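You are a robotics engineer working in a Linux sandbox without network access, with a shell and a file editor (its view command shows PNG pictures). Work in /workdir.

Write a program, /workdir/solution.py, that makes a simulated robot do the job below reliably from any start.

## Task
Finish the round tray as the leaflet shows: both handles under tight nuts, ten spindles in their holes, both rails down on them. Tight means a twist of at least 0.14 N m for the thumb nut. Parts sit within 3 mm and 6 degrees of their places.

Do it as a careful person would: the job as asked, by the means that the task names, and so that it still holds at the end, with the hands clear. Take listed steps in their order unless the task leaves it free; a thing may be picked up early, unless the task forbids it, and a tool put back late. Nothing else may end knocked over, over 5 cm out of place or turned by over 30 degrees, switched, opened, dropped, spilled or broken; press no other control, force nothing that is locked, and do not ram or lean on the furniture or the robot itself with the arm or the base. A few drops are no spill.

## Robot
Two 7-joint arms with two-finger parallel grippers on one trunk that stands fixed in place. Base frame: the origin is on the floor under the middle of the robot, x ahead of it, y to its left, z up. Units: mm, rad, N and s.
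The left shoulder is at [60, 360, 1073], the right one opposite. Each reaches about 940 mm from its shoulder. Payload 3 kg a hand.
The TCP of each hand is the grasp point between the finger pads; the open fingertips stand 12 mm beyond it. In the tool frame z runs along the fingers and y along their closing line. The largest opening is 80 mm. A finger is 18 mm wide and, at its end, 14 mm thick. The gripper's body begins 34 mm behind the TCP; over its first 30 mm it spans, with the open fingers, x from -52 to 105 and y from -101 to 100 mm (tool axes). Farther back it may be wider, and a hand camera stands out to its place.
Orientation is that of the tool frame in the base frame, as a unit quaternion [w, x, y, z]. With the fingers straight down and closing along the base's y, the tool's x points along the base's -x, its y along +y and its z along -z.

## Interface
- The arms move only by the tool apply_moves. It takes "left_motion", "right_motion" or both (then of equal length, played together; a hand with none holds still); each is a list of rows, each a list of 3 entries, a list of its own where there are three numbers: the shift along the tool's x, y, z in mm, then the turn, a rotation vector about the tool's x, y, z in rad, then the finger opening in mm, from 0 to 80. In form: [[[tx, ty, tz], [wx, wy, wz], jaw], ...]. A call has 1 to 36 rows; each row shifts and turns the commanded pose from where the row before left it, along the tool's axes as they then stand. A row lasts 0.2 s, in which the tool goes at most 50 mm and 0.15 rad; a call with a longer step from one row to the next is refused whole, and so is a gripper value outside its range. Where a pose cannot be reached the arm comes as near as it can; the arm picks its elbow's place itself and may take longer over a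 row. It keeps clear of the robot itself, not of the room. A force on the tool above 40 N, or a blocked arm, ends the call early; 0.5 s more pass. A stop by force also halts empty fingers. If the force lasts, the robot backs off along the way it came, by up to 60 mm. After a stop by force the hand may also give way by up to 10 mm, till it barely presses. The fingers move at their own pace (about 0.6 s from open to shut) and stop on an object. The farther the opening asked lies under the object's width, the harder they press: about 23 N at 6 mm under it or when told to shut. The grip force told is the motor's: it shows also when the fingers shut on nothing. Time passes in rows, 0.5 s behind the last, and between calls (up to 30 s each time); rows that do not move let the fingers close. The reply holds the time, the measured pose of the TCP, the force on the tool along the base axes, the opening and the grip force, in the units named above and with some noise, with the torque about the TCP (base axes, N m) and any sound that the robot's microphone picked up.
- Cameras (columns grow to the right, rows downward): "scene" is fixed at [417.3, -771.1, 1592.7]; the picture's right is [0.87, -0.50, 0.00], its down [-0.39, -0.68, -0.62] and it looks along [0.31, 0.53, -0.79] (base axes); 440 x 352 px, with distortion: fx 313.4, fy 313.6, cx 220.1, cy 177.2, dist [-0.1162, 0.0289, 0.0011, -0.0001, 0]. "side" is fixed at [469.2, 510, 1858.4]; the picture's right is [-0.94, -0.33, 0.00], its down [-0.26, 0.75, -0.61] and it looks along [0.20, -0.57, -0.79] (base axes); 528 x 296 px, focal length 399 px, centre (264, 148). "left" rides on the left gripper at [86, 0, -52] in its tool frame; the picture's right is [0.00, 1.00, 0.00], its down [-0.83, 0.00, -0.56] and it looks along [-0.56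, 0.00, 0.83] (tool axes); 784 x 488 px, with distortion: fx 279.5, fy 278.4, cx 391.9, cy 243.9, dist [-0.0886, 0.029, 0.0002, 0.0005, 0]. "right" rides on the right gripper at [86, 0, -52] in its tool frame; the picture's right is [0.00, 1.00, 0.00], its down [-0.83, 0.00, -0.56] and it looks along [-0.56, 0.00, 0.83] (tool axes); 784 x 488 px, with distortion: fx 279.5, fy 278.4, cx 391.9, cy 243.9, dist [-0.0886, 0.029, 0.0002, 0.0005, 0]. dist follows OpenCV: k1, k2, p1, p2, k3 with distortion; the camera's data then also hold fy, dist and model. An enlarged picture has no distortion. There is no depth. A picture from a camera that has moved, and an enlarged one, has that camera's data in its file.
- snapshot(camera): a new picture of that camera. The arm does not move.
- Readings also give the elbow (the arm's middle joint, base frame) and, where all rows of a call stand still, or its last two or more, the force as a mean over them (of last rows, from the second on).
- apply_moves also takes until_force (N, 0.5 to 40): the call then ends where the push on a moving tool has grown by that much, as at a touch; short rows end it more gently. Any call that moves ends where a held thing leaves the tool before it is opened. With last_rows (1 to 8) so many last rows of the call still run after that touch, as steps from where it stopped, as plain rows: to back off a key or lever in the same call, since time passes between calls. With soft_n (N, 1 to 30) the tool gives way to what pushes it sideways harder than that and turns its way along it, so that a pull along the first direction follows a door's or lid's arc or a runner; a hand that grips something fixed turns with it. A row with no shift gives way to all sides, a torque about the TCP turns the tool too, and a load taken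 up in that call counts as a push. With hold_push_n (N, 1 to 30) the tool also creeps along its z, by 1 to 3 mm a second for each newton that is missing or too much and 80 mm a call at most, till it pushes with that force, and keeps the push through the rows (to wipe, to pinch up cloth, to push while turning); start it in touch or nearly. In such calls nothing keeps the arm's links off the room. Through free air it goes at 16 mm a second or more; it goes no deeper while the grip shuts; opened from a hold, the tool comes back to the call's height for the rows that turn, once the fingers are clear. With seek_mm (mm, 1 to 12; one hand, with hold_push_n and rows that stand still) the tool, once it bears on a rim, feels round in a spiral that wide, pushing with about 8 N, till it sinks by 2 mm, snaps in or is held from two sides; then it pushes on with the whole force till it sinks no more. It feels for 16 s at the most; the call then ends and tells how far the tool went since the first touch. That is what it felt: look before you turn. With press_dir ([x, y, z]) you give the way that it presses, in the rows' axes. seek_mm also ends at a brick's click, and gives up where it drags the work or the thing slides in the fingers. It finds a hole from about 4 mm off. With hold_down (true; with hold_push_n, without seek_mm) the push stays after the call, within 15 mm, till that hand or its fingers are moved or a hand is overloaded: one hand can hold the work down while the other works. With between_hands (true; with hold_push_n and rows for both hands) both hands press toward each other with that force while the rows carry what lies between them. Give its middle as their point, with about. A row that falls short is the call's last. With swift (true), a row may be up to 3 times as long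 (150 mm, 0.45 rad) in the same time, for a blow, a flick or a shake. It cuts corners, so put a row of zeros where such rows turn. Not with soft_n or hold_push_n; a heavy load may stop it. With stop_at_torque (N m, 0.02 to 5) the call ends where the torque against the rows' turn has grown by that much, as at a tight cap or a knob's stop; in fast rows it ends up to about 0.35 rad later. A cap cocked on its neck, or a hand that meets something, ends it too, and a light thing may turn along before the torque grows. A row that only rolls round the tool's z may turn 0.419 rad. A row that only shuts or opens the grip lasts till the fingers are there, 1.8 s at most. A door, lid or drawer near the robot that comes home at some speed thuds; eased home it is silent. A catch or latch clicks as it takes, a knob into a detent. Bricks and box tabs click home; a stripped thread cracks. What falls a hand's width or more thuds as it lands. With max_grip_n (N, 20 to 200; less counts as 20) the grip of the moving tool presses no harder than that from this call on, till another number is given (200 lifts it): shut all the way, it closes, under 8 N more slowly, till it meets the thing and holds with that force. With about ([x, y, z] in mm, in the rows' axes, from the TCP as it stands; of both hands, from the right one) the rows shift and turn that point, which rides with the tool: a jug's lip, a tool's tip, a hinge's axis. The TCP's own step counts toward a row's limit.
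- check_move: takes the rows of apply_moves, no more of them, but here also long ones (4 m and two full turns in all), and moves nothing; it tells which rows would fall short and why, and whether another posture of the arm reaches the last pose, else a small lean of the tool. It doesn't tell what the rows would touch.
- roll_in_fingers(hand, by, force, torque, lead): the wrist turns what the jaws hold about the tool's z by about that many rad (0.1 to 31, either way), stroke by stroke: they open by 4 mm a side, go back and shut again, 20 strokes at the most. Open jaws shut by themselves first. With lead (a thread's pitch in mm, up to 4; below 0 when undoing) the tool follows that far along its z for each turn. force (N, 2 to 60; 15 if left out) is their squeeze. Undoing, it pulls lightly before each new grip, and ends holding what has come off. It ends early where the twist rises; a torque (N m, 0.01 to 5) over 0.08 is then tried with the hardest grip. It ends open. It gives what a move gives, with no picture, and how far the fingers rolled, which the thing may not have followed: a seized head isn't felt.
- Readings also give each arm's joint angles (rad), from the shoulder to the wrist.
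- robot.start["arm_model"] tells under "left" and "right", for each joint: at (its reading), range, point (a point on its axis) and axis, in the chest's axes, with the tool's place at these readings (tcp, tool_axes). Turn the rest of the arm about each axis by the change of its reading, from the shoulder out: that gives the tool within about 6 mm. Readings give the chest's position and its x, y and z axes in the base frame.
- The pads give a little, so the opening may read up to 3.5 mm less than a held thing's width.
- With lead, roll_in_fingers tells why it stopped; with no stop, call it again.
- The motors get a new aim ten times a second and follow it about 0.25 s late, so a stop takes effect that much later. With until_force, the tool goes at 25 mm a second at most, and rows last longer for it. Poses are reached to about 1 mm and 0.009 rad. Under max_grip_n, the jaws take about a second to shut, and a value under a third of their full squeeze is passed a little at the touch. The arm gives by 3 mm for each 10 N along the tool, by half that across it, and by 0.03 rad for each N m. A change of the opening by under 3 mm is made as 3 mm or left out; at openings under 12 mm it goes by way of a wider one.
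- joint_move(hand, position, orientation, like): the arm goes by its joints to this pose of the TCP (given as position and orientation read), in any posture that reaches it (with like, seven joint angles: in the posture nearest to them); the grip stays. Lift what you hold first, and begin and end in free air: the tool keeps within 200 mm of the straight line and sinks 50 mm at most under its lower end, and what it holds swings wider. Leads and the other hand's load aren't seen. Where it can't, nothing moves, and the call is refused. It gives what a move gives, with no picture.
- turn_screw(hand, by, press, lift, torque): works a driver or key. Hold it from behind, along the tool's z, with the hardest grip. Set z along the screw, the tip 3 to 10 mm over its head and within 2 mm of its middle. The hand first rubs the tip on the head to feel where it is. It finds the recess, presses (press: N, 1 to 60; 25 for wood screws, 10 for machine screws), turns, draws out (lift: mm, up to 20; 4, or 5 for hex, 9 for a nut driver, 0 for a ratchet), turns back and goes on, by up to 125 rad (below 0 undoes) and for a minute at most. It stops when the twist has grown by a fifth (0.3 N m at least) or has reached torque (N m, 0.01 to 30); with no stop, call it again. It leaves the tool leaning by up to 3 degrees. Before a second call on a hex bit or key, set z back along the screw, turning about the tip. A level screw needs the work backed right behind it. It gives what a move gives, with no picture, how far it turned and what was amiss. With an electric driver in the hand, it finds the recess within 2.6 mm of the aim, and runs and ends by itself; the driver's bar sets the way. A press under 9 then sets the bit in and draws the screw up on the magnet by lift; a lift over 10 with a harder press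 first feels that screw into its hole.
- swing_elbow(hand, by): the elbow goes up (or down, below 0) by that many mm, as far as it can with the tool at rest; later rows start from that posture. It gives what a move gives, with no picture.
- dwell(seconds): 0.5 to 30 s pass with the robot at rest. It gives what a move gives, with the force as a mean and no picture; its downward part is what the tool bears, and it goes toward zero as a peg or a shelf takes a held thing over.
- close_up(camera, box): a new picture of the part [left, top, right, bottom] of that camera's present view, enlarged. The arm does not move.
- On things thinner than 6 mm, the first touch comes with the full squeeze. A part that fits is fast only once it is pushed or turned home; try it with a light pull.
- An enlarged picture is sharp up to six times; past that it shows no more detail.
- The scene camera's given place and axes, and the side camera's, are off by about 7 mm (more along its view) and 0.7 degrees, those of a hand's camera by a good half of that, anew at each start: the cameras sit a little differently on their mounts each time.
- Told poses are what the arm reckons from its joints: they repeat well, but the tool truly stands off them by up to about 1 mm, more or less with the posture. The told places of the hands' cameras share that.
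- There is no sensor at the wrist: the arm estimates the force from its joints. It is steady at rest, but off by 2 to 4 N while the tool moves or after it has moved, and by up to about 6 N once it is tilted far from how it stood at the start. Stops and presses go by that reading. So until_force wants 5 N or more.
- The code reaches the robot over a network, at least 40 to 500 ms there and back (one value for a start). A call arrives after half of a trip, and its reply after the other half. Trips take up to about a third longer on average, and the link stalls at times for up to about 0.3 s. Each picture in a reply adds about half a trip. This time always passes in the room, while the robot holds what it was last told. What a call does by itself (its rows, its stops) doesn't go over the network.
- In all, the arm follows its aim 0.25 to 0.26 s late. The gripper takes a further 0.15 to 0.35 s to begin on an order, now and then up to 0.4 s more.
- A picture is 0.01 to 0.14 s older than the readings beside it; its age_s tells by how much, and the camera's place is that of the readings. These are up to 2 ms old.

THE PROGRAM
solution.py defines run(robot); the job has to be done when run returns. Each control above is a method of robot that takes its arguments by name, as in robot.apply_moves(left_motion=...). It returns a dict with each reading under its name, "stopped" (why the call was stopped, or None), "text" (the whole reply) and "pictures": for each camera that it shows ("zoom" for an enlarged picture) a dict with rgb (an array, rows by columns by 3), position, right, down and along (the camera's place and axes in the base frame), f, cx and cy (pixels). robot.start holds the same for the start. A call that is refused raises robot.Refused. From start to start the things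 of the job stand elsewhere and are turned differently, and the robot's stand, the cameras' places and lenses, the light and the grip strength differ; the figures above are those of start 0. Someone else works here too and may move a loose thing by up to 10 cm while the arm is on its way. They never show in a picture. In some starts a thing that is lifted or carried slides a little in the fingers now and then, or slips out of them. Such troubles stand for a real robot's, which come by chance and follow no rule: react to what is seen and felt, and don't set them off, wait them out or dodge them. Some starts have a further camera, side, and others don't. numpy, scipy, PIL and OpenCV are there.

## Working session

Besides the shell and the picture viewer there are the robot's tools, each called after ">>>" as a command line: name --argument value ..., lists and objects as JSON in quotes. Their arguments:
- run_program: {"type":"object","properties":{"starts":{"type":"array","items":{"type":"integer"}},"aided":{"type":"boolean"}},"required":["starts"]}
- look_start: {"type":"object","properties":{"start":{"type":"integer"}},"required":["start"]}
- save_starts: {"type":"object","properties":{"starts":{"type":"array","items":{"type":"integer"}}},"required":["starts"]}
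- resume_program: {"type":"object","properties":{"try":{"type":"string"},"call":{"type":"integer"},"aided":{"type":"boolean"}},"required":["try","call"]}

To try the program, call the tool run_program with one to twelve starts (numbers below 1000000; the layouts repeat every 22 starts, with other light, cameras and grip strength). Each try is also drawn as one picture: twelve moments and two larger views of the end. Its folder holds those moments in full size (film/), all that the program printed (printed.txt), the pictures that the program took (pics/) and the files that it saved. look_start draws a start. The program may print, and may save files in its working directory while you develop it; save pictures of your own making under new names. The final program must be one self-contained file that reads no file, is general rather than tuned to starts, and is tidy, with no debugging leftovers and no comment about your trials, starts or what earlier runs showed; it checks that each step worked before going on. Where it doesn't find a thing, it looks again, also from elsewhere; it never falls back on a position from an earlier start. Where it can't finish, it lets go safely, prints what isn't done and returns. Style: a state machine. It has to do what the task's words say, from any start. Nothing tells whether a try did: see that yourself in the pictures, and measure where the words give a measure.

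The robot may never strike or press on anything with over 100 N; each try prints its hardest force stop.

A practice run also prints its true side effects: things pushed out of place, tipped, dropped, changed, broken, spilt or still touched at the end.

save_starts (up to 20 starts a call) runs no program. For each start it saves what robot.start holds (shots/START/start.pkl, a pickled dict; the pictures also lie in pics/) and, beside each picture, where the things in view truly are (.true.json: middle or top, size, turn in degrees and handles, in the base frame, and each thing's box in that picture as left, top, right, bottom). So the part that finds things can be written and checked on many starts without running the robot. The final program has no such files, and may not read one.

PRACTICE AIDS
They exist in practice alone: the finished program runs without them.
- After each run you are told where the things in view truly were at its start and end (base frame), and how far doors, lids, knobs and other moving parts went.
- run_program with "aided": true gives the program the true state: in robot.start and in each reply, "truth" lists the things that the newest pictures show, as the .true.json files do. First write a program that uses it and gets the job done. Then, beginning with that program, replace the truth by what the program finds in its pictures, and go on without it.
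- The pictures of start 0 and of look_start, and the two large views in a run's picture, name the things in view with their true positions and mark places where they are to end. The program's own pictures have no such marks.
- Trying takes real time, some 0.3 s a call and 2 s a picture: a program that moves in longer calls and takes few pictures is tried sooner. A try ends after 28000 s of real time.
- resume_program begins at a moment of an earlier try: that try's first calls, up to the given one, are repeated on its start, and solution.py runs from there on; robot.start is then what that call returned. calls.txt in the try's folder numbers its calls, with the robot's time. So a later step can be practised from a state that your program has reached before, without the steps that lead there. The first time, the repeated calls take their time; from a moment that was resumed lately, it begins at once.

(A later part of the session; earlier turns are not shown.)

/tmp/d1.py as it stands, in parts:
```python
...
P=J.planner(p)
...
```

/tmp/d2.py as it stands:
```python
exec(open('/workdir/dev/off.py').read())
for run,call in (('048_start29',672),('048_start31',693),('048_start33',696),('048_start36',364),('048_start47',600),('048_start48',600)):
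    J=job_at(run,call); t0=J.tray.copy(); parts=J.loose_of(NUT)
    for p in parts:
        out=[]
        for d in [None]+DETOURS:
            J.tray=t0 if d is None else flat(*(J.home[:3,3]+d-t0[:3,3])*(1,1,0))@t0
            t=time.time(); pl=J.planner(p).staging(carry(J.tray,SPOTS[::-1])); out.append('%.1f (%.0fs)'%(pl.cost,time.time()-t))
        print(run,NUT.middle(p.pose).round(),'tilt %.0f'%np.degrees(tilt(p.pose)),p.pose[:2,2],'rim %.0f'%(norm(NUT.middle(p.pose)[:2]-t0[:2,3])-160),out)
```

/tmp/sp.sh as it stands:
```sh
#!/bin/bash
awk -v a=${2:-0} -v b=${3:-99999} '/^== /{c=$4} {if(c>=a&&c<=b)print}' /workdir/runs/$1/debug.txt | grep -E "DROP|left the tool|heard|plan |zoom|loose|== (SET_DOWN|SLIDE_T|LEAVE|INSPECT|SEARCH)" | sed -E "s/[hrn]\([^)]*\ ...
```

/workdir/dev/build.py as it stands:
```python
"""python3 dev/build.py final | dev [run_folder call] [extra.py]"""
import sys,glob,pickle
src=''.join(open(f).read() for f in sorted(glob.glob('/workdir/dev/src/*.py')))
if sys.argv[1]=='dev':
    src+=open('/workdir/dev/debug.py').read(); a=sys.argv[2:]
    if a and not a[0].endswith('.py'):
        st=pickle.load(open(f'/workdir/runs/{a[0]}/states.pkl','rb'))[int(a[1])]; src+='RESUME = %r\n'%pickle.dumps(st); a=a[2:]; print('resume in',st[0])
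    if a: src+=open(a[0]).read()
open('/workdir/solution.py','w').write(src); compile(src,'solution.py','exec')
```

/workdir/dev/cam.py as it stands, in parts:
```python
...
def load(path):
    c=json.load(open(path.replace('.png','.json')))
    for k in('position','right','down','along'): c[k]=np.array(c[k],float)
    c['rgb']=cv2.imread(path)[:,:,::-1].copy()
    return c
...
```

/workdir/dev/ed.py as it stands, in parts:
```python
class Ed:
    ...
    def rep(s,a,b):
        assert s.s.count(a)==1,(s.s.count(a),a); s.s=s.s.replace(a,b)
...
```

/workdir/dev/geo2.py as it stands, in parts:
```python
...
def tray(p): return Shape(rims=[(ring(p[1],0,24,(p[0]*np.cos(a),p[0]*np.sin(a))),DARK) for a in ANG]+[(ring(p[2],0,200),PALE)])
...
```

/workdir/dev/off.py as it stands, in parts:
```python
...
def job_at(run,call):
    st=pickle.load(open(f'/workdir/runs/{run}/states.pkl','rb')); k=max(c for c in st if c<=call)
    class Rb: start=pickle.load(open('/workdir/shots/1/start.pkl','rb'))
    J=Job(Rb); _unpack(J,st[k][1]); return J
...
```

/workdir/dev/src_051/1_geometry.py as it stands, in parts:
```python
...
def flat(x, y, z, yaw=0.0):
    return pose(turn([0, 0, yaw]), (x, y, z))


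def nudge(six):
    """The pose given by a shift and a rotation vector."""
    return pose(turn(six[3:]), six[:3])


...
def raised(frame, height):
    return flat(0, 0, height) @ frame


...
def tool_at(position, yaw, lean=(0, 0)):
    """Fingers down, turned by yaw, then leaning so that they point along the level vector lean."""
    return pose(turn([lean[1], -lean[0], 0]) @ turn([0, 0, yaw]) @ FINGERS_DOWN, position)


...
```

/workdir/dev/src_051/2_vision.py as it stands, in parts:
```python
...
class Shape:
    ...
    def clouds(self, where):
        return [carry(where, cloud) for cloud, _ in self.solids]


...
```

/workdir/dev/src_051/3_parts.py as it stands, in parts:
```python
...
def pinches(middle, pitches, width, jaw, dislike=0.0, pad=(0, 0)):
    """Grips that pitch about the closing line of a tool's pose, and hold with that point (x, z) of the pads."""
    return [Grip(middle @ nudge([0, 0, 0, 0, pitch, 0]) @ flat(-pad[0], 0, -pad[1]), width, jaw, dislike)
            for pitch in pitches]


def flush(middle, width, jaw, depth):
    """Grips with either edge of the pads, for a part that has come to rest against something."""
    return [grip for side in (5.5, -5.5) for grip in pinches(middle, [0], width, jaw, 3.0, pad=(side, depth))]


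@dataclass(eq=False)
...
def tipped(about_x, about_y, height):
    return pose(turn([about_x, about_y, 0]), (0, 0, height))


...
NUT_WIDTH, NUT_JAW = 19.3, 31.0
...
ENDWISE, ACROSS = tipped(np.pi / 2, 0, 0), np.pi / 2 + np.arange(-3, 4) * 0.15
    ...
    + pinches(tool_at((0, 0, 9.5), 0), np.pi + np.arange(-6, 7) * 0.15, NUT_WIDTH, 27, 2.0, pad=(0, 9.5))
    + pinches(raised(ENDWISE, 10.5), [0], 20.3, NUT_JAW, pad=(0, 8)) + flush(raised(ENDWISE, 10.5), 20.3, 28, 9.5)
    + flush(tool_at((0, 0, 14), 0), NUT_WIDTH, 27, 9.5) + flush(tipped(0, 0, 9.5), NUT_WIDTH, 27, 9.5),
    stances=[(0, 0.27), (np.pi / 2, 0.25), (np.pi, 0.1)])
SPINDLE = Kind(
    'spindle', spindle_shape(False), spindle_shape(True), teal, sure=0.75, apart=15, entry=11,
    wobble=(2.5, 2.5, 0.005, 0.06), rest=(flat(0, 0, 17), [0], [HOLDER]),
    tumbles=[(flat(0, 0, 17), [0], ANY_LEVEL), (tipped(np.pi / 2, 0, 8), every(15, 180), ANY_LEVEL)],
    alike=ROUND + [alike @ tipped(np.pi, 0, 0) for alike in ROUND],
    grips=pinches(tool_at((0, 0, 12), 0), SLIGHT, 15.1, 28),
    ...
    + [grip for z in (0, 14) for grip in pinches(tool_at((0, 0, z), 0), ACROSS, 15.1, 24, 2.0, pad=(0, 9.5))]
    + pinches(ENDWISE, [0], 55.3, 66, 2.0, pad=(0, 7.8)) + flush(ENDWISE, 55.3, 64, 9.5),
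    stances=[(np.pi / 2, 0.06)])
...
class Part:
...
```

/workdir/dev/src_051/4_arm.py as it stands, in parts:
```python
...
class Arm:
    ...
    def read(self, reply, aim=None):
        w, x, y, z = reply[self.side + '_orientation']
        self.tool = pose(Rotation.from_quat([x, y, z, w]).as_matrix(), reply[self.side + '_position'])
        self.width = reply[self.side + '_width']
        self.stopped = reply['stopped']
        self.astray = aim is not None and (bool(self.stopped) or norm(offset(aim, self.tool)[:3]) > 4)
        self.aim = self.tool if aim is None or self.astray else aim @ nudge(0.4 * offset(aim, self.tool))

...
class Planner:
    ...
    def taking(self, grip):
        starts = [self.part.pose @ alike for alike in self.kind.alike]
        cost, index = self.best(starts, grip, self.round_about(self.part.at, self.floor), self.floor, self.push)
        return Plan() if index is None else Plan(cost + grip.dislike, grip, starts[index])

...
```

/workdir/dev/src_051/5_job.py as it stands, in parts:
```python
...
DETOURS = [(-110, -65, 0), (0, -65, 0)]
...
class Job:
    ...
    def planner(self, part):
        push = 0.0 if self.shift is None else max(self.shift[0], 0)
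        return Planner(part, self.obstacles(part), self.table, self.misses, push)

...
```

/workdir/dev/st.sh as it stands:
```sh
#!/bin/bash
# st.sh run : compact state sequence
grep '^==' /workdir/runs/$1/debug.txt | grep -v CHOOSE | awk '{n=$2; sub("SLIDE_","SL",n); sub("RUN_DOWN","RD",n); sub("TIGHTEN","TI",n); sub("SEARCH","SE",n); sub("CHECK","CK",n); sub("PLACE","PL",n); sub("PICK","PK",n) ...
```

```bash
cd /workdir/dev; python3 - <<'E'
exec(open('/workdir/dev/ed.py').read())
with Ed('src/3_parts.py') as e:
    e.rep('''pad=(side, depth))]

''','''pad=(side, 9.5))]


def slanting(height, width, jaw):
    """Grips across a lying part at a slant, for where the hand has no room square to it."""
    across = tool_at((0, 0, height), 0) @ nudge([0, 0, 0, 0, np.pi / 2, 0])
    return [grip for slant in (0.35, -0.35, 0.7, -0.7) for grip in pinches(
        across @ flat(0, 0, 0, slant), (0, 0.3, -0.3), width, jaw + 18 * abs(slant), 4 + 4 * abs(slant), pad=(0, 9.5))]

''')
    e.rep("def flush(middle, width, jaw, depth):","def flush(middle, width, jaw):")
    e.rep('''    + pinches(raised(ENDWISE, 10.5), [0], 20.3, NUT_JAW, pad=(0, 8)) + flush(raised(ENDWISE, 10.5), 20.3, 28, 9.5)
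    + flush(tool_at((0, 0, 14), 0), NUT_WIDTH, 27, 9.5) + flush(tipped(0, 0, 9.5), NUT_WIDTH, 27, 9.5),
''','''    + pinches(raised(ENDWISE, 10.5), [0], 20.3, NUT_JAW, pad=(0, 8)) + flush(raised(ENDWISE, 10.5), 20.3, 28)
    + flush(tool_at((0, 0, 14), 0), NUT_WIDTH, 27) + flush(flat(0, 0, 9.5), NUT_WIDTH, 27) + slanting(10.5, 21, 24),
''')
    e.rep("+ flush(ENDWISE, 55.3, 64, 9.5),", "+ flush(ENDWISE, 55.3, 64) + slanting(0, 16, 24),")
E
cd ..; python3 /tmp/d1.py 2>&1 | sed -n 10,20p | cut -c1-150;  python3 /tmp/d2.py; cat > /tmp/d3.py <<'E'
exec(open('/workdir/dev/off.py').read())
from multiprocessing import Pool
J=job_at('051_start61',1170); t0=J.tray.copy(); home=J.home[:3,3]
def one(k):
    rng=np.random.default_rng(k)
    while True:
        xy=np.array([rng.uniform(600,870),rng.uniform(-190,-80)]); T=flat(*xy,J.table+8,rng.uniform(0,7))@tipped(0,np.pi/2,0)
        pts=np.vstack(SPINDLE.held.clouds(T))
        if norm(pts[:,None,:2]-J.holder[None,:,:2],axis=2).min()>2: break
    p=Part(SPINDLE,T); J.loose=[p]; out=[]
    for d in [(-10,0,0)]+DETOURS+[(-60,-65,0),(-120,0,0)]:
        J.tray=flat(*(home+d-t0[:3,3])*(1,1,0))@t0; P=J.planner(p)
        c=[P.taking(g).cost for g in SPINDLE.grips+SPINDLE.rescues]; out.append((min(c[:-14])<99,min(c[:-12])<99,min(c)<99))
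    return np.r_[xy,np.degrees(np.arctan2(T[1,2],T[0,2]))%180,np.ravel(out)]
with Pool(8) as pool: R=np.array(pool.map(one,range(200)))
F=R[:,3:].reshape(len(R),-1,3)>0
print('per place',F.mean(0)); print('any of first 3',F[:,:3].any(1).mean(0),'any',F.any(1).mean(0))
print(R[~F[:,:3,2].any(1),:3].round())
E
nproc; time python3 /tmp/d3.py
```

```text
5.5 16 [ 783.9  -133.37  738.26] (np.float64(3.245966175733913), array([ 0.01, -0.  ]))
6.9 16 [ 783.9  -133.37  738.26] (np.float64(3.5959661757339125), array([ 0.01, -0.  ]))
8.1 16 [ 781.38 -134.6   737.82] (np.float64(3.59663455921801), array([0.28, 0.13]))
21.263348113718006
[ 785. -129.  737.] 3.59 [-0.12 -0.51] strain inf str 747 (np.float64(0.0), np.int64(6), array([730., -40., 741.])) low -10.6 -10.1
[ 784. -131.  738.] 3.6 [-0.06 -0.26] strain inf str 712 (np.float64(5.6), np.int64(6), array([755., -24., 741.])) low -3.4 -3.0
[ 784. -133.  738.] 3.6 [ 0.01 -0.  ] strain 0.1 str 682 (np.float64(24.7), np.int64(3), array([780., -75., 729.])) low 4.4 4.9
[ 783. -136.  738.] 3.6 [0.07 0.25] strain 1.1 str 659 (np.float64(6.7), np.int64(9), array([ 774., -261.,  807.])) low -3.2 -2.8
[ 783. -138.  737.] 3.6 [0.13 0.51] strain 2.2 str 644 (np.float64(0.0), np.int64(7), array([ 732., -212.,  794.])) low -10.4 -10.0
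[ 785. -129.  737.] 0.45 [-0.12 -0.51] strain inf str 747 (np.float64(0.0), np.int64(6), array([730., -40., 741.])) low -10.6 -10.1
[ 784. -131.  738.] 0.45 [-0.06 -0.26] strain inf str 712 (np.float64(5.6), np.int64(6), array([755., -24., 741.])) low -3.4 -3.0
048_start29 [742. -84. 731.] tilt 180 [-0. -0.] rim 40 ['35.5 (3s)', '34.8 (3s)', '35.2 (3s)']
048_start31 [660. -90. 730.] tilt 90 [ 0.25 -0.97] rim 6 ['inf (1s)', '17.9 (1s)', '17.5 (1s)']
048_start33 [ 738. -117.  730.] tilt 90 [0.74 0.67] rim -5 ['inf (1s)', '16.6 (1s)', '18.0 (1s)']
048_start36 [717. -77. 731.] tilt 180 [0. 0.] rim 23 ['inf (4s)', '35.5 (3s)', '35.5 (3s)']
048_start47 [ 767. -103.  731.] tilt 90 [-1.    0.07] rim 25 ['inf (1s)', 'inf (1s)', 'inf (1s)']
048_start47 [ 742. -116.  732.] tilt 90 [ 0.9  -0.45] rim 3 ['inf (1s)', '23.5 (1s)', 'inf (1s)']
048_start48 [ 848. -174.  730.] tilt 90 [-1.    0.09] rim 24 ['inf (0s)', '10.3 (0s)', 'inf (0s)']
048_start48 [719. -91. 731.] tilt 90 [ 0.7  -0.71] rim 17 ['28.1 (1s)', '23.8 (1s)', '26.4 (1s)']
2
per place [[0.04 0.04 0.04]
 [0.53 0.69 0.8 ]
 [0.41 0.49 0.54]
 [0.41 0.54 0.6 ]
 [0.14 0.2  0.27]]
any of first 3 [0.66 0.81 0.89] any [0.67 0.83 0.89]
[[ 813.  -94.  157.]
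 [ 833.  -96.  145.]
 [ 699. -168.   36.]
 [ 643. -190.   87.]
 [ 682. -175.   31.]
 [ 702. -170.   64.]
 [ 688. -187.   22.]
 [ 712. -176.   26.]
 [ 658. -173.   86.]
 [ 717. -167.    6.]
 [ 685. -185.   72.]
 [ 762. -182.  141.]
 [ 855.  -96.   29.]
 [ 647.  -94.   24.]
 [ 771. -157.  151.]
 [ 704. -164.    0.]
 [ 722. -181.  123.]
 [ 671.  -95.  158.]
 [ 862. -104.   59.]
 [ 673. -186.  148.]
 [ 849.  -98.   10.]
 [ 731. -175.    5.]
 [ 852. -104.  141.]]
real	6m12.012s
user	11m53.421s
sys	0m15.096s
```

```bash
cd /workdir; diff -r dev/src dev/src_051; python3 dev/build.py final; python3 dev/lint.py | grep -v never; python3 dev/build.py dev 051_start61 1170
```

```text
diff -r dev/src/3_parts.py dev/src_051/3_parts.py
101c101
< def flush(middle, width, jaw):
---
> def flush(middle, width, jaw, depth):
103,110c103
<     return [grip for side in (5.5, -5.5) for grip in pinches(middle, [0], width, jaw, 3.0, pad=(side, 9.5))]
< 
< 
< def slanting(height, width, jaw):
<     """Grips across a lying part at a slant, for where the hand has no room square to it."""
<     across = tool_at((0, 0, height), 0) @ nudge([0, 0, 0, 0, np.pi / 2, 0])
<     return [grip for slant in (0.35, -0.35, 0.7, -0.7) for grip in pinches(
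<         across @ flat(0, 0, 0, slant), (0, 0.3, -0.3), width, jaw + 18 * abs(slant), 4 + 4 * abs(slant), pad=(0, 9.5))]
---
>     return [grip for side in (5.5, -5.5) for grip in pinches(middle, [0], width, jaw, 3.0, pad=(side, depth))]
188,189c181,182
<     + pinches(raised(ENDWISE, 10.5), [0], 20.3, NUT_JAW, pad=(0, 8)) + flush(raised(ENDWISE, 10.5), 20.3, 28)
<     + flush(tool_at((0, 0, 14), 0), NUT_WIDTH, 27) + flush(flat(0, 0, 9.5), NUT_WIDTH, 27) + slanting(10.5, 21, 24),
---
>     + pinches(raised(ENDWISE, 10.5), [0], 20.3, NUT_JAW, pad=(0, 8)) + flush(raised(ENDWISE, 10.5), 20.3, 28, 9.5)
>     + flush(tool_at((0, 0, 14), 0), NUT_WIDTH, 27, 9.5) + flush(tipped(0, 0, 9.5), NUT_WIDTH, 27, 9.5),
199c192
<     + pinches(ENDWISE, [0], 55.3, 66, 2.0, pad=(0, 7.8)) + flush(ENDWISE, 55.3, 64) + slanting(0, 16, 24),
---
>     + pinches(ENDWISE, [0], 55.3, 66, 2.0, pad=(0, 7.8)) + flush(ENDWISE, 55.3, 64, 9.5),
unused {'run'}
unknown attrs set()
long lines []
resume in SEARCH
```

>>> resume_program --try "051_start61" --call 1170

```text
start 61: the program ran to its end; ended at 2635 s after 220 calls; force stops 0; side effects: none; picture: runs/052_start61/film.png
truly, at the start (base frame, mm): rose tray board middle [745.0, -253.0, 747.0], turned -91.0 degrees; spindle middle [870.0, 100.0, 758.0], turned -90.0 degrees; spindle middle [870.0, 35.0, 758.0], turned -90.0 degrees; spindle middle [870.0, -30.0, 758.0], turned -90.0 degrees; spindle middle [815.0, 100.0, 758.0], turned -90.0 degrees; spindle middle [815.0, 35.0, 758.0], turned -90.0 degrees; spindle middle [815.0, -30.0, 758.0], turned -90.0 degrees; spindle middle [760.0, 100.0, 758.0], turned -90.0 degrees; spindle middle [760.0, 35.0, 758.0], turned -90.0 degrees; spindle middle [760.0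, -30.0, 758.0], turned -90.0 degrees; spindle middle [705.0, 100.0, 758.0], turned -90.0 degrees; curved rail middle [766.0, -501.0, 736.0], turned -3.0 degrees; bow handle middle [760.0, -609.0, 748.0], turned -93.0 degrees; curved rail middle [763.0, -553.0, 736.0], turned -3.0 degrees; bow handle middle [758.0, -654.0, 748.0], turned -93.0 degrees; thumb nut middle [652.0, 110.0, 739.0], turned 0.0 degrees
truly, at the end (base frame, mm): rose tray board middle [730.0, -250.0, 747.0], turned -93.0 degrees; spindle middle [862.0, -305.0, 777.0], turned 148.0 degrees; spindle middle [873.0, -257.0, 777.0], turned 163.0 degrees; spindle middle [616.0, -338.0, 777.0], turned -167.0 degrees; spindle middle [866.0, -208.0, 777.0], turned 162.0 degrees; spindle middle [594.0, -294.0, 777.0], turned 65.0 degrees; spindle middle [624.0, -154.0, 777.0], turned -107.0 degrees; spindle middle [843.0, -163.0, 777.0], turned -107.0 degrees; spindle middle [835.0, -347.0, 777.0], turned 146.0 degrees; spindle middle [587.0, -244.0, 777.0], turned -106.0 degrees; spindle middle [598.0, -196.0, 777.0], turned -108.0 degrees; curved rail middle [854.0, -256.0, 801.0], turned -93.0 degrees; bow handle middle [736.0, -129.0, 779.0], turned 87.0 degrees; curved rail middle [605.0, -245.0, 801.0], turned 88.0 degrees; bow handle middle [725.0, -371.0, 779.0], turned -92.0 degrees; thumb nut middle [783.0, -375.0, 773.0], turned -45.0 degrees
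The tray is finished.
```

```bash
cd /workdir; /tmp/sp.sh 052_start61 | head -20; dev/st.sh 048_start47 | tr ' ' '\n' | tail -8 | tr '\n' ' '; dev/st.sh 048_start48 | tr ' ' '\n' | tail -8 | tr '\n' ' '; python3 - <<'E'
import pickle
for r in ('048_start47','048_start48'):
    st=pickle.load(open(f'/workdir/runs/{r}/states.pkl','rb')); print(r,[(k,v[0]) for k,v in st.items()][-5:])
E
```

```text
== SEARCH call 1170 t0 near spindle 5 try0
 loose s(784,-133,729 t90)
 plan spindle cost 21.3 w16 [ 784 -133 738.] y3.25 [ 0.01 -0 ] -> stage t90 [ 630 -315 777.] y0.52 [0 0.]
== SET_DOWN call 1186 t2228 near spindle 5 try1
== SEARCH call 1193 t2247 near spindle 5 try1
 fallen spindle zoom 0.88 [ 628.8 -314.7 768.4] tilt 91
 loose s(629,-315,768 t91)
== SLIDE_TRAY call 1214 t2286 near spindle 5 try1
== SEARCH call 1237 t2333 near spindle 5 try1
 fallen spindle zoom 0.92 [ 728.8 -250.2 768.4] tilt 90
 loose s(729,-250,768 t90)
 plan spindle cost 8.9 w15 [ 718 -256 778.] y3.63 [0.75 0.4 ] -> near spindle 5 [ 616 -347 790.] y1.53 [0.03 0.72]
== SEARCH call 1288 t2428 near rail try1
 #1315 t2495 apply n17 [ 692.8 -457.3 836.8] STOP stopped in row 6 (right hand): the held thing left the tool; the commanded pose is now the
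== SEARCH call 1317 t2497 near rail try2
 fallen rail zoom 0.60 [ 775.1 -523.7 735.8] tilt 0
== INSPECT call 1380 t2613 near rail try0
== LEAVE call 1389 t2629 near rail try0
SE527 PK548 PL556 SE561 SE582 SE614 SE622  SE523 PK544 PL552 SE557 SE590 SE598 SE606  048_start47 [(561, 'SEARCH'), (582, 'SEARCH'), (614, 'SEARCH'), (622, 'SEARCH'), (630, 'CHOOSE')]
048_start48 [(557, 'SEARCH'), (590, 'SEARCH'), (598, 'SEARCH'), (606, 'SEARCH'), (626, 'CHOOSE')]
```

```bash
cd /workdir && python3 dev/build.py final && python3 dev/lint.py | grep -v never; wc -l solution.py; ls; ls runs 2>/dev/null | tail -5
```

```text
unused {'run'}
unknown attrs set()
long lines []
1572 solution.py
dev
pics
runs
shots
solution.py
start0
051_start63
051_start64
051_start65
051_start66
052_start61
```

```bash
cd /workdir && sed -n 1,520p solution.py
```

```text
"""Finishes the round tray in the leaflet's order: handles, nuts, far spindles and rail, near spindles and rail.

The right arm does the work and sees with its hand camera; the left arm keeps out of the way.
Poses are 4 x 4 matrices in the base frame unless said otherwise. Units are mm, rad and N.
"""
from dataclasses import dataclass
from enum import Enum, auto
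from functools import cache
from itertools import islice, product

import cv2
import numpy as np
from numpy.linalg import inv, norm
from scipy.spatial.transform import Rotation

# ---------------------------------------------------------------- geometry

SHOULDER = np.array([60.0, -360.0, 1073.0])
FINGERS_DOWN = np.diag([-1.0, 1.0, -1.0])
UP = np.array([0.0, 0.0, 1.0])


def turn(vector):
    return Rotation.from_rotvec(vector).as_matrix()


def pose(rotation, position=(0, 0, 0)):
    out = np.eye(4)
    out[:3, :3], out[:3, 3] = rotation, position
    return out


def flat(x, y, z, yaw=0.0):
    return pose(turn([0, 0, yaw]), (x, y, z))


def nudge(six):
    """The pose given by a shift and a rotation vector."""
    return pose(turn(six[3:]), six[:3])


def offset(start, end):
    """The shift and the rotation vector that lead from one pose to another, in the axes of the first."""
    step = inv(start) @ end
    return np.concatenate([step[:3, 3], Rotation.from_matrix(step[:3, :3]).as_rotvec()])


def carry(frame, points):
    return np.asarray(points, float) @ frame[:3, :3].T + frame[:3, 3]


def raised(frame, height):
    return flat(0, 0, height) @ frame


def swung(frame, vector, point):
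    """The pose, turned by a rotation vector about a point."""
    return pose(turn(vector), point) @ flat(*-point) @ frame


def tilt(frame):
    return np.arccos(np.clip(frame[2, 2], -1, 1))


def heading(frame):
    return np.arctan2(frame[1, 0], frame[0, 0])


def bearing(point):
    """The direction in which a point lies from the right shoulder."""
    return np.arctan2(point[1] - SHOULDER[1], point[0] - SHOULDER[0])


def tool_at(position, yaw, lean=(0, 0)):
    """Fingers down, turned by yaw, then leaning so that they point along the level vector lean."""
    return pose(turn([lean[1], -lean[0], 0]) @ turn([0, 0, yaw]) @ FINGERS_DOWN, position)


def yaw_and_lean(tool):
    """The inverse of tool_at, with the yaw counted so that the wrist need not pass its stop."""
    along = tool[:3, 2]
    level = max(np.hypot(along[0], along[1]), 1e-9)
    lean = along[:2] / level * np.arctan2(level, -along[2])
    yaw = heading(turn([-lean[1], lean[0], 0]) @ tool[:3, :3] @ FINGERS_DOWN)
    stop = bearing(tool[:3, 3]) - 2.3
    return stop + (yaw - stop) % (2 * np.pi), lean


def between(start, end, step):
    """The poses of the tool on the straight way from one to another, a row apart."""
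    first, last = (np.hstack([frame[:3, 3], *yaw_and_lean(frame)]) for frame in (start, end))
    way = last - first
    count = int(np.ceil(max(norm(way[:3]) / step, (abs(way[3]) + norm(way[4:])) / 0.13, 1) - 1e-6))
    return [tool_at(at[:3], at[3], at[4:]) for at in np.linspace(first, last, count + 1)[1:]]


def backed(tool, distance):
    """The tool, drawn back as steeply as it can be without moving along its closing line."""
    way = UP - tool[2, 1] * tool[:3, 1]
    return flat(*distance * way / norm(way)) @ tool


def ring(radius, z=0.0, count=32, centre=(0, 0)):
    angles = np.arange(count) * 2 * np.pi / count
    return np.column_stack([centre[0] + radius * np.cos(angles), centre[1] + radius * np.sin(angles),
                            np.full(count, float(z))])


def block(xs, ys, zs):
    return np.array(list(product(xs, ys, zs)), float)


# ---------------------------------------------------------------- seeing

CAMERA = pose(turn([0, -np.arcsin(0.5626), 0]) @ turn([0, 0, np.pi / 2]), (86.5, 0, -52.15))


class Shape:
    """Convex solids and level rims. Each has a tone: the mix of red, green and blue that falls at its outline.

    A solid with no tone only hides what is behind it."""

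    def __init__(self, solids=(), rims=()):
        self.solids, self.rims = list(solids), list(rims)

    def clouds(self, where):
        return [carry(where, cloud) for cloud, _ in self.solids]


def finger_clouds(opening):
    """The gripper's body and its fingers as convex solids in the tool's axes."""
    half, clouds = opening / 2, [block((-20, 21), (-80, 0, 80), (-33, -50))]
    for side in (1, -1):
        clouds.append(block((-10, 10), (side * (half - 0.3), side * (half + 15)), (-11, 11.5)))
        clouds.append(np.vstack([block((-10, 10), (side * (half + 6), side * (half + 16)), (-8,)),
                                 block((-12, 12), (side * (half + 12), side * (half + 28)), (-28, -45))]))
    return clouds


class View:
    """A picture of the hand camera. The mount tells how the camera truly sits, against its told place."""

    def __init__(self, picture, mount, opening):
        u, _, vt = np.linalg.svd(np.column_stack([picture[axis] for axis in ('right', 'down', 'along')]))
        self.told = pose(u @ vt, picture['position'])
        self.tool = self.told @ inv(CAMERA)
        self.focal = np.array([picture['f'], picture.get('fy', picture['f'])])
        self.centre = np.array([picture['cx'], picture['cy']])
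        self.dist = np.array(picture.get('dist', np.zeros(5)), float)
        self.rgb = np.asarray(picture['rgb'], np.float32)
        self.fingers = [carry(self.tool, cloud) for cloud in finger_clouds(opening)]
        self.remount(mount)

    def remount(self, mount):
        self.mount = mount
        self.inward = inv(self.told @ nudge(mount))

    def depth(self, points):
        return carry(self.inward, points)[..., 2]

    def project(self, points):
        inside = carry(self.inward, points)
        x, y = (np.clip(inside[..., k] / np.maximum(inside[..., 2], 1.0), -8, 8) for k in (0, 1))
        k1, k2, p1, p2, k3 = self.dist
        r2 = np.minimum(x * x + y * y, 4.0)
        gain = 1 + r2 * (k1 + r2 * (k2 + r2 * k3))
        bent = np.stack([x * gain + 2 * p1 * x * y + p2 * (r2 + 2 * x * x),
                         y * gain + 2 * p2 * x * y + p1 * (r2 + 2 * y * y)], -1)
        return bent * self.focal + self.centre

    def project_each(self, clouds):
        return np.split(self.project(np.vstack(clouds)), np.cumsum(list(map(len, clouds)))[:-1]) if clouds else []

    def clear_of(self, clouds, margin):
        """A mask that is 1 where none of the convex clouds shows, nor the picture's border."""
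        mask = np.zeros(self.rgb.shape[:2], np.uint8)
        mask[3:-3, 3:-3] = 1
        for pixels in self.project_each(clouds):
            cv2.fillConvexPoly(mask, cv2.convexHull((pixels * 16).astype(np.int32)), 0, shift=4)
        return cv2.erode(mask, np.ones((2 * margin + 1,) * 2, np.uint8))


def sample(image, pixels, way=cv2.INTER_LINEAR):
    pixels = np.atleast_2d(pixels[..., 0]).astype(np.float32), np.atleast_2d(pixels[..., 1]).astype(np.float32)
    return cv2.remap(image, *pixels, way, borderMode=cv2.BORDER_CONSTANT)


def lit(mask, pixels):
    return sample(mask, pixels, cv2.INTER_NEAREST)[0] > 0 if len(pixels) else np.zeros(0, bool)


def outline(view, shape, where, spacing=4.0):
    """The points of a shape that lie on its outline in a view, with the outline's normals and tones there."""
    clouds, pieces = shape.clouds(where), []
    beside = view.clear_of(clouds, 0)
    for (cloud, tone), pixels in zip(shape.solids, view.project_each(clouds)):
        if tone is None:
            continue
        order = cv2.convexHull(pixels.astype(np.float32), returnPoints=False).ravel()
        sides = pixels[np.roll(order, -1)] - pixels[order]
        lengths = np.maximum(norm(sides, axis=1), 1e-9)
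        ends = np.cumsum(lengths)
        marks = np.arange(spacing / 2, min(ends[-1], 4000), spacing)
        side = np.searchsorted(ends, marks)
        share = ((ends[side] - marks) / lengths[side])[:, None]
        points = cloud[order[side]] * share + cloud[np.roll(order, -1)[side]] * (1 - share)
        normals = sides[side, ::-1] * (1, -1) / lengths[side, None]
        outside = pixels[order[side]] + sides[side] * (1 - share) + 1.5 * normals
        pieces.append((points, normals, tone, lit(beside, outside)))
    if shape.rims:
        level = shape.rims[0][0][0, 2]
        bare = view.clear_of([c for (own, _), c in zip(shape.solids, clouds) if own[:, 2].min() > level - 0.5], 1)
    for loop, tone in shape.rims:
        pixels = view.project(carry(where, loop))
        along = np.roll(pixels, -1, 0) - np.roll(pixels, 1, 0)
        normals = along[:, ::-1] * (1, -1) / np.maximum(norm(along, axis=1), 1e-9)[:, None]
        pieces.append((loop, normals * np.sign(((pixels - pixels.mean(0)) * normals).sum()), tone, lit(bare, pixels)))
    return [np.vstack(column) for column in zip(*[(points[keep], normals[keep], np.tile(tone, (keep.sum(), 1)))
                                                  for points, normals, tone, keep in pieces])]


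def edges(view, pixels, normals, tones, reach):
    """How far along each normal the edge lies at which the tone falls, and whether there is one."""
    step = max(0.4, reach / 16)
    half = int(np.ceil(reach / step)) + 3
    offsets = np.arange(-half, half + 1) * step
    across = normals[:, ::-1] * (1, -1)
    lines = pixels[:, None] + offsets[None, :, None] * normals[:, None]
    last = np.array(view.rgb.shape[1::-1]) - 2.5
    colour = sum(sample(view.rgb, np.clip(lines + shift * across[:, None], 1.5, last), cv2.INTER_CUBIC)
                 for shift in (-1, 0, 1)) / 3
    level = (colour * tones[:, None]).sum(2)
    fall = (level[:, :-4] + level[:, 1:-3] - level[:, 3:-1] - level[:, 4:]) / (6 * step)
    offsets = offsets[2:-2]
    peak = (fall[:, 1:-1] >= fall[:, :-2]) & (fall[:, 1:-1] > fall[:, 2:])
    merit = peak * fall[:, 1:-1] * (1 - 0.5 * (offsets[1:-1] / (reach + step)) ** 2)
    best, rows = merit.argmax(1) + 1, np.arange(len(pixels))
    before, top, after = (fall[rows, best + k] for k in (-1, 0, 1))
    between = np.clip(0.5 * (before - after) / np.minimum(before - 2 * top + after, -1e-6), -1, 1)
    return offsets[best] + step * between, merit.max(1) > 0.6 + 0.012 * colour.mean(2).max(1)


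def fit(views, shape, guess, spread, reach=3.0, hiders=(), about=None, play=None):
    """Moves the guess till the shape's outline lies on the edges, which are sought within reach mm at first.

    The spread tells how far it may shift along and turn about the axes of the pose about (else: level axes).
    With play, the views' mount is moved too. Returns the pose and the share of the outline that is borne out."""
    about = flat(*guess[:3, 3]) if about is None else about
    local = inv(about) @ guess
    spread = np.maximum(np.concatenate([spread, () if play is None else play]), 1e-6)
    change, share, mount = np.zeros(len(spread)), 0.0, views[0].mount
    masks = [view.clear_of([*view.fingers, *hiders], 2) for view in views]

    def placed(values):
        if play is not None:
            for view in views:
                view.remount(mount + values[6:])
        return about @ nudge(values[:6]) @ local

    def misses(values):
        where = placed(values)
        return np.concatenate([(view.project(carry(where, points)) * normals).sum(1) - edge
                               for view, points, normals, edge in seen])

    for span in [*np.geomspace(reach, 0.6, 6), 0.6]:
        where, seen, found, width = placed(change), [], [], []
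        for view, mask in zip(views, masks):
            points, normals, tones = outline(view, shape, where)
            pixels, depths = view.project(carry(where, points)), view.depth(carry(where, points))
            keep = lit(mask, pixels) & (depths > 20)
            if keep.sum() >= 6:
                band = max(span * view.focal[0] / np.median(depths[keep]), 1.5)
                offsets, clear = edges(view, pixels[keep], normals[keep], tones[keep], band)
                seen.append((view, points[keep], normals[keep], (pixels * normals).sum(1)[keep] + offsets))
                found.append(clear)
                width.append(np.full(len(clear), band))
        if not seen:
            return guess, 0.0
        found, width, miss = np.concatenate(found), np.concatenate(width), misses(change)
        slope = np.column_stack([(misses(change + 1e-4 * unit) - miss) / 1e-4 for unit in np.eye(len(change))])
        step = np.zeros(len(change))
        for softness in (1.0, 0.5, 0.3, 0.3):
            weight = found / (1 + ((miss + slope @ step) / (softness * width)) ** 2) ** 2 / (0.8 * width) ** 2
            step = np.linalg.solve(slope.T @ (slope * weight[:, None]) + np.diag(spread ** -2.0),
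                                   -slope.T @ (weight * miss) - change / spread ** 2)
        change = change + step
        share = float(np.mean(found & (abs(miss + slope @ step) < 0.6 * width)))
    return placed(change), share


class Cuts:
    """Level cuts through the room round a point, each telling how much the views show of a tint there.

    Where a known solid shows, the tint counts half."""

    def __init__(self, views, tint, middle, half, pitch, known=()):
        self.pitch, self.made = pitch, {}
        steps = np.arange(-half, half + pitch, pitch)
        self.grid = np.stack(np.meshgrid(middle[0] + steps, middle[1] + steps, indexing='ij'), -1)
        self.sources = [(view, np.float32(tint(view.rgb) * (1 + view.clear_of(known, 1)) / 2),
                         view.clear_of(view.fingers, 3)) for view in views]

    def cut(self, z):
        z = 2 * round(z / 2)
        if z not in self.made:
            points = np.dstack([self.grid, np.full(self.grid.shape[:2], z)])
            total, weights = 0.0, 0.0
            for view, image, mask in self.sources:
                pixels, rays = view.project(points), points - view.told[:3, 3]
                steep = np.clip(-rays[..., 2] / norm(rays, axis=-1) - 0.45, 0, 0.3)
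                weight = sample(mask, pixels, cv2.INTER_NEAREST) * steep
                total, weights = total + weight * sample(image, pixels), weights + weight
            self.made[z] = (total / np.maximum(weights, 0.15)).astype(np.float32)
        return self.made[z]

    def mean_at(self, points):
        """For each place of the grid, the mean tint at these points, whose x and y count from that place."""
        size, total = len(self.grid), np.zeros(self.grid.shape[:2], np.float32)
        for x, y, z in points:
            i, j = round(x / self.pitch), round(y / self.pitch)
            total[max(-i, 0):size - max(i, 0), max(-j, 0):size - max(j, 0)] += \
                self.cut(z)[max(i, 0):size - max(-i, 0), max(j, 0):size - max(-j, 0)]
        return total / len(points)

    def shows(self, points):
        """The mean tint at these points."""
        cells = np.clip(((points[:, :2] - self.grid[0, 0]) / self.pitch).round().astype(int), 0, len(self.grid) - 1)
        return np.mean([self.cut(z)[i, j] for z, (i, j) in zip(points[:, 2], cells)])

    def matches(self, stencils, least, apart):
        """The places where a stencil fits, best first. A stencil is a pose, points within it and points round it."""
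        best, which = np.zeros(self.grid.shape[:2], np.float32), np.zeros(self.grid.shape[:2], int)
        for index, (frame, within, around) in enumerate(stencils):
            score = self.mean_at(carry(frame, within)) - self.mean_at(carry(frame, around))
            which[score > best] = index
            best = np.maximum(best, score)
        smooth = cv2.GaussianBlur(best, (0, 0), 1.5) * (best > least)
        while smooth.any():
            spot = np.unravel_index(smooth.argmax(), best.shape)
            yield flat(*self.grid[spot], 0) @ stencils[which[spot]][0], best[spot]
            smooth[norm(self.grid - self.grid[spot], axis=-1) < apart] = 0


# ---------------------------------------------------------------- the kit

DARK, PALE = (-0.33, -0.34, -0.33), (0.33, 0.34, 0.33)
TEAL, BRASS, PIN = (-1.0, 0.4, 0.0), (0.35, 0.0, -1.0), (0.6, 0.0, -1.0)

# The tray's own frame lies in the middle of its top, with x toward the far row of holes.
TRAY_RADIUS, TRAY_HEIGHT, HOLE_RING, STUD_HEIGHT = 160.0, 39.5, 143.0, 16.0
ROW = np.radians([-40, -20, 0, 20, 40])
HOLES = [(side * HOLE_RING * np.cos(angle), side * HOLE_RING * np.sin(angle)) for side in (1, -1) for angle in ROW]
HOLE = ring(4.25, 0, 24)
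TRAY_EDGE = [(ring(TRAY_RADIUS, 0, 200), PALE)]


def turned(profile, tone):
    return [(np.vstack([ring(*lower), ring(*upper)]), tone) for lower, upper in zip(profile, profile[1:])]


def spindle_shape(held):
    """About its middle, along z. Where it rests, its lower pin is in a hole and its upper one hardly shows."""
    def both_ends(profile, upper, lower):
        return turned(profile, upper), turned([(r, -z) for r, z in profile], lower)

    head, foot = both_ends([(8, 0), (7.7, 4.6), (5.0, 10.2), (8, 12), (8, 17)], TEAL, TEAL)
    upper_pin, lower_pin = both_ends([(4, 17), (4, 26.4), (2.85, 28)], PIN if held else None, None)
    return Shape(head + foot + upper_pin + (lower_pin if held else []))


def handle_shape():
    """From the middle between its feet, along x."""
    solids = [(np.vstack([ring(10.9, z, 32, (side * x, 0)) for z in (0, 2.5) for x in (36, 59)]), DARK)
              for side in (1, -1)]
    path = [(34, 2.5, 0)] + [(15 + 19 * np.cos(a), 14.3 + 19 * np.sin(a), a) for a in np.linspace(0, np.pi / 2, 5)]
    path += [(-x, z, np.pi - a) for x, z, a in path[::-1]]
    hoops = [carry(pose(turn([0, -a, 0]), (x, 0, z)), ring(5, 0, 16)) for x, z, a in path]
    solids += [(np.vstack(pair), DARK) for pair in zip(hoops, hoops[1:])]
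    return Shape(solids, [(ring(3.75, 2.5, 24, (side * 58, 0)), PALE) for side in (1, -1)])


def rail_shape():
    """From under its middle hole, with x out of the bend."""
    def at(angle, radius=HOLE_RING):
        return radius * np.cos(angle) - HOLE_RING, radius * np.sin(angle)

    angles = np.radians(np.linspace(-42, 42, 17))
    cuts = [np.array([(*at(a, HOLE_RING + w), z) for w in (-9.9, 9.9) for z in (0.7, 13.3)]) for a in angles]
    solids = [(np.vstack(pair), DARK) for pair in zip(cuts, cuts[1:])]
    solids += [(np.vstack([ring(9.9, z, 32, at(a)) for z in (0.7, 13.3)]), DARK) for a in angles[[0, -1]]]
    return Shape(solids, [(ring(4.7, 13.5, 24, at(a)), DARK) for a in ROW])


def nut_shape():
    """From its underside, along z."""
    return Shape(turned([(7.3, 0), (7, 2), (7, 4.5), (10.2, 7.5), (10.2, 17.3), (7, 20), (1, 21)], BRASS))


def ramp(value, low, high):
    return np.clip((value - low) / (high - low), 0, 1)


def ratio(rgb, upper, lower):
    return np.log((rgb[..., upper] + 8) / (rgb[..., lower] + 8))


def white(rgb):
    return rgb[..., 2] / 255


def dark(rgb):
    green = cv2.GaussianBlur(rgb[..., 1], (0, 0), 1) + 1
    return ramp(green / cv2.morphologyEx(green, cv2.MORPH_CLOSE, np.ones((61, 61))), 0.8, 0.45)


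def teal(rgb):
    return ramp(ratio(rgb, 1, 0), 0.0, 0.25) * ramp(ratio(rgb, 2, 1), -0.4, -0.25)


def brass(rgb):
    yellow = cv2.GaussianBlur(np.minimum(ratio(rgb, 0, 2), ratio(rgb, 1, 2)), (0, 0), 1)
    yellower = ramp(cv2.morphologyEx(yellow, cv2.MORPH_TOPHAT, np.ones((61, 61))), 0.2, 0.5)
    return cv2.morphologyEx(yellower, cv2.MORPH_CLOSE, np.ones((9, 9)))


def every(degrees, span=360):
    return np.radians(np.arange(0, span, degrees))


@dataclass(eq=False)
class Grip:
    tool: np.ndarray        # in the part's axes
    width: float            # the opening that is read when it holds
    jaw: float              # the opening with which the part is approached and let go
    dislike: float


def pinches(middle, pitches, width, jaw, dislike=0.0, pad=(0, 0)):
    """Grips that pitch about the closing line of a tool's pose, and hold with that point (x, z) of the pads."""
    return [Grip(middle @ nudge([0, 0, 0, 0, pitch, 0]) @ flat(-pad[0], 0, -pad[1]), width, jaw, dislike)
            for pitch in pitches]


def flush(middle, width, jaw):
    """Grips with either edge of the pads, for a part that has come to rest against something."""
    return [grip for side in (5.5, -5.5) for grip in pinches(middle, [0], width, jaw, 3.0, pad=(side, 9.5))]


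def slanting(height, width, jaw):
    """Grips across a lying part at a slant, for where the hand has no room square to it."""
    across = tool_at((0, 0, height), 0) @ nudge([0, 0, 0, 0, np.pi / 2, 0])
    return [grip for slant in (0.35, -0.35, 0.7, -0.7) for grip in pinches(
        across @ flat(0, 0, 0, slant), (0, 0.3, -0.3), width, jaw + 18 * abs(slant), 4 + 4 * abs(slant), pad=(0, 9.5))]


@dataclass(eq=False)
class Kind:
    name: str
    shape: Shape            # as it shows where it rests
    held: Shape             # as it shows in the air
    tint: object            # tells for each pixel how like the part's colour it is
    sure: float             # the share of its outline that must be borne out
    rest: tuple             # how it is laid out: a pose, the turns that differ, and the levels over the table
    tumbles: list           # the same for the ways in which it may lie after a fall
    apart: float            # the least distance between two of them
    alike: list             # the turns that leave it the same
    grips: list             # those for taking it as it is laid out
    rescues: list           # those for taking it after a fall
    stances: list           # the tilts at which it may be set down, each with a slack
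    entry: float            # how far over its seat it first meets it
    wobble: tuple           # how far it is apt to shift in the fingers, ahead and down, and to roll and pitch

    def __post_init__(self):
        self.clouds = [cloud for cloud, tone in self.shape.solids if tone is not None]
        self.within = np.array([cloud.mean(0) for cloud in self.clouds])

    def middle(self, where):
        points = np.vstack(self.held.clouds(where))
        return (points.min(0) + points.max(0)) / 2

    def bottom(self, where):
        return np.vstack(self.held.clouds(where))[:, 2].min()

    def stencils(self, rest, turns, levels):
        """For each turn and level: its pose, the middles of its solids, and points close round its footprint."""
        footprint = np.full((300, 300), 255, np.uint8)
        for cloud in self.clouds:
            corners = (carry(rest, cloud)[:, :2] + 150).round().astype(np.int32)
            cv2.fillConvexPoly(footprint, cv2.convexHull(corners), 0)
        grown = (cv2.distanceTransform(footprint, cv2.DIST_L2, 5) < 6).astype(np.uint8)
        border = cv2.findContours(grown, cv2.RETR_EXTERNAL, cv2.CHAIN_APPROX_NONE)[0][0][:, 0] - 150.0
        border = border[::max(len(border) // 20, 8)]
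        middles = carry(rest, self.within)
        nearest = norm(border[:, None] - middles[None, :, :2], axis=2).argmin(1)
        around = carry(inv(rest), np.column_stack([border, middles[nearest, 2]]))
        return [(flat(0, 0, level, yaw) @ rest, self.within, around) for level in levels for yaw in turns]


def tipped(about_x, about_y, height):
    return pose(turn([about_x, about_y, 0]), (0, 0, height))


BOARD, HOLDER = 9.0, 21.0
LEVELS, ANY_LEVEL = (0.0, BOARD, HOLDER, TRAY_HEIGHT), np.arange(0, 55, 7)
ROUND = [flat(0, 0, 0, yaw) for yaw in every(15)]
NUT_WIDTH, NUT_JAW = 19.3, 31.0
SLIGHT, STEEP = sorted(np.arange(-11, 12) * 0.06, key=abs), np.arange(-22, 23) * 0.08
ENDWISE, ACROSS = tipped(np.pi / 2, 0, 0), np.pi / 2 + np.arange(-3, 4) * 0.15

HANDLE = Kind(
    'handle', handle_shape(), handle_shape(), dark, sure=0.72, apart=25, entry=15,
    wobble=(1, 0.3, 0.04, 0.03), rest=(flat(0, 0, 0), every(5, 180), LEVELS),
    tumbles=[(lying, every(8), ANY_LEVEL)
             for lying in (flat(0, 0, 0), tipped(0, 0.45, 20), tipped(0.6, 0, 6), tipped(1.75, 0, 10.9))],
    alike=[flat(0, 0, 0), flat(0, 0, 0, np.pi)],
    grips=pinches(tool_at((0, 0, 26.5), 0), SLIGHT, 9.4, 26),
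    rescues=pinches(tool_at((0, 0, 19), np.pi / 2), STEEP[abs(STEEP) > 0.7], 77, 80, pad=(-5.5, 7.8))
    + [grip for roll in STEEP[::2]
       for grip in pinches(tool_at((0, 0, 33.3), 0, (0, roll)), (0, -0.3, 0.3), 9.4, 20, pad=(0, 10))],
    stances=[(0, 0.45), (1.75, 0.2)])
```

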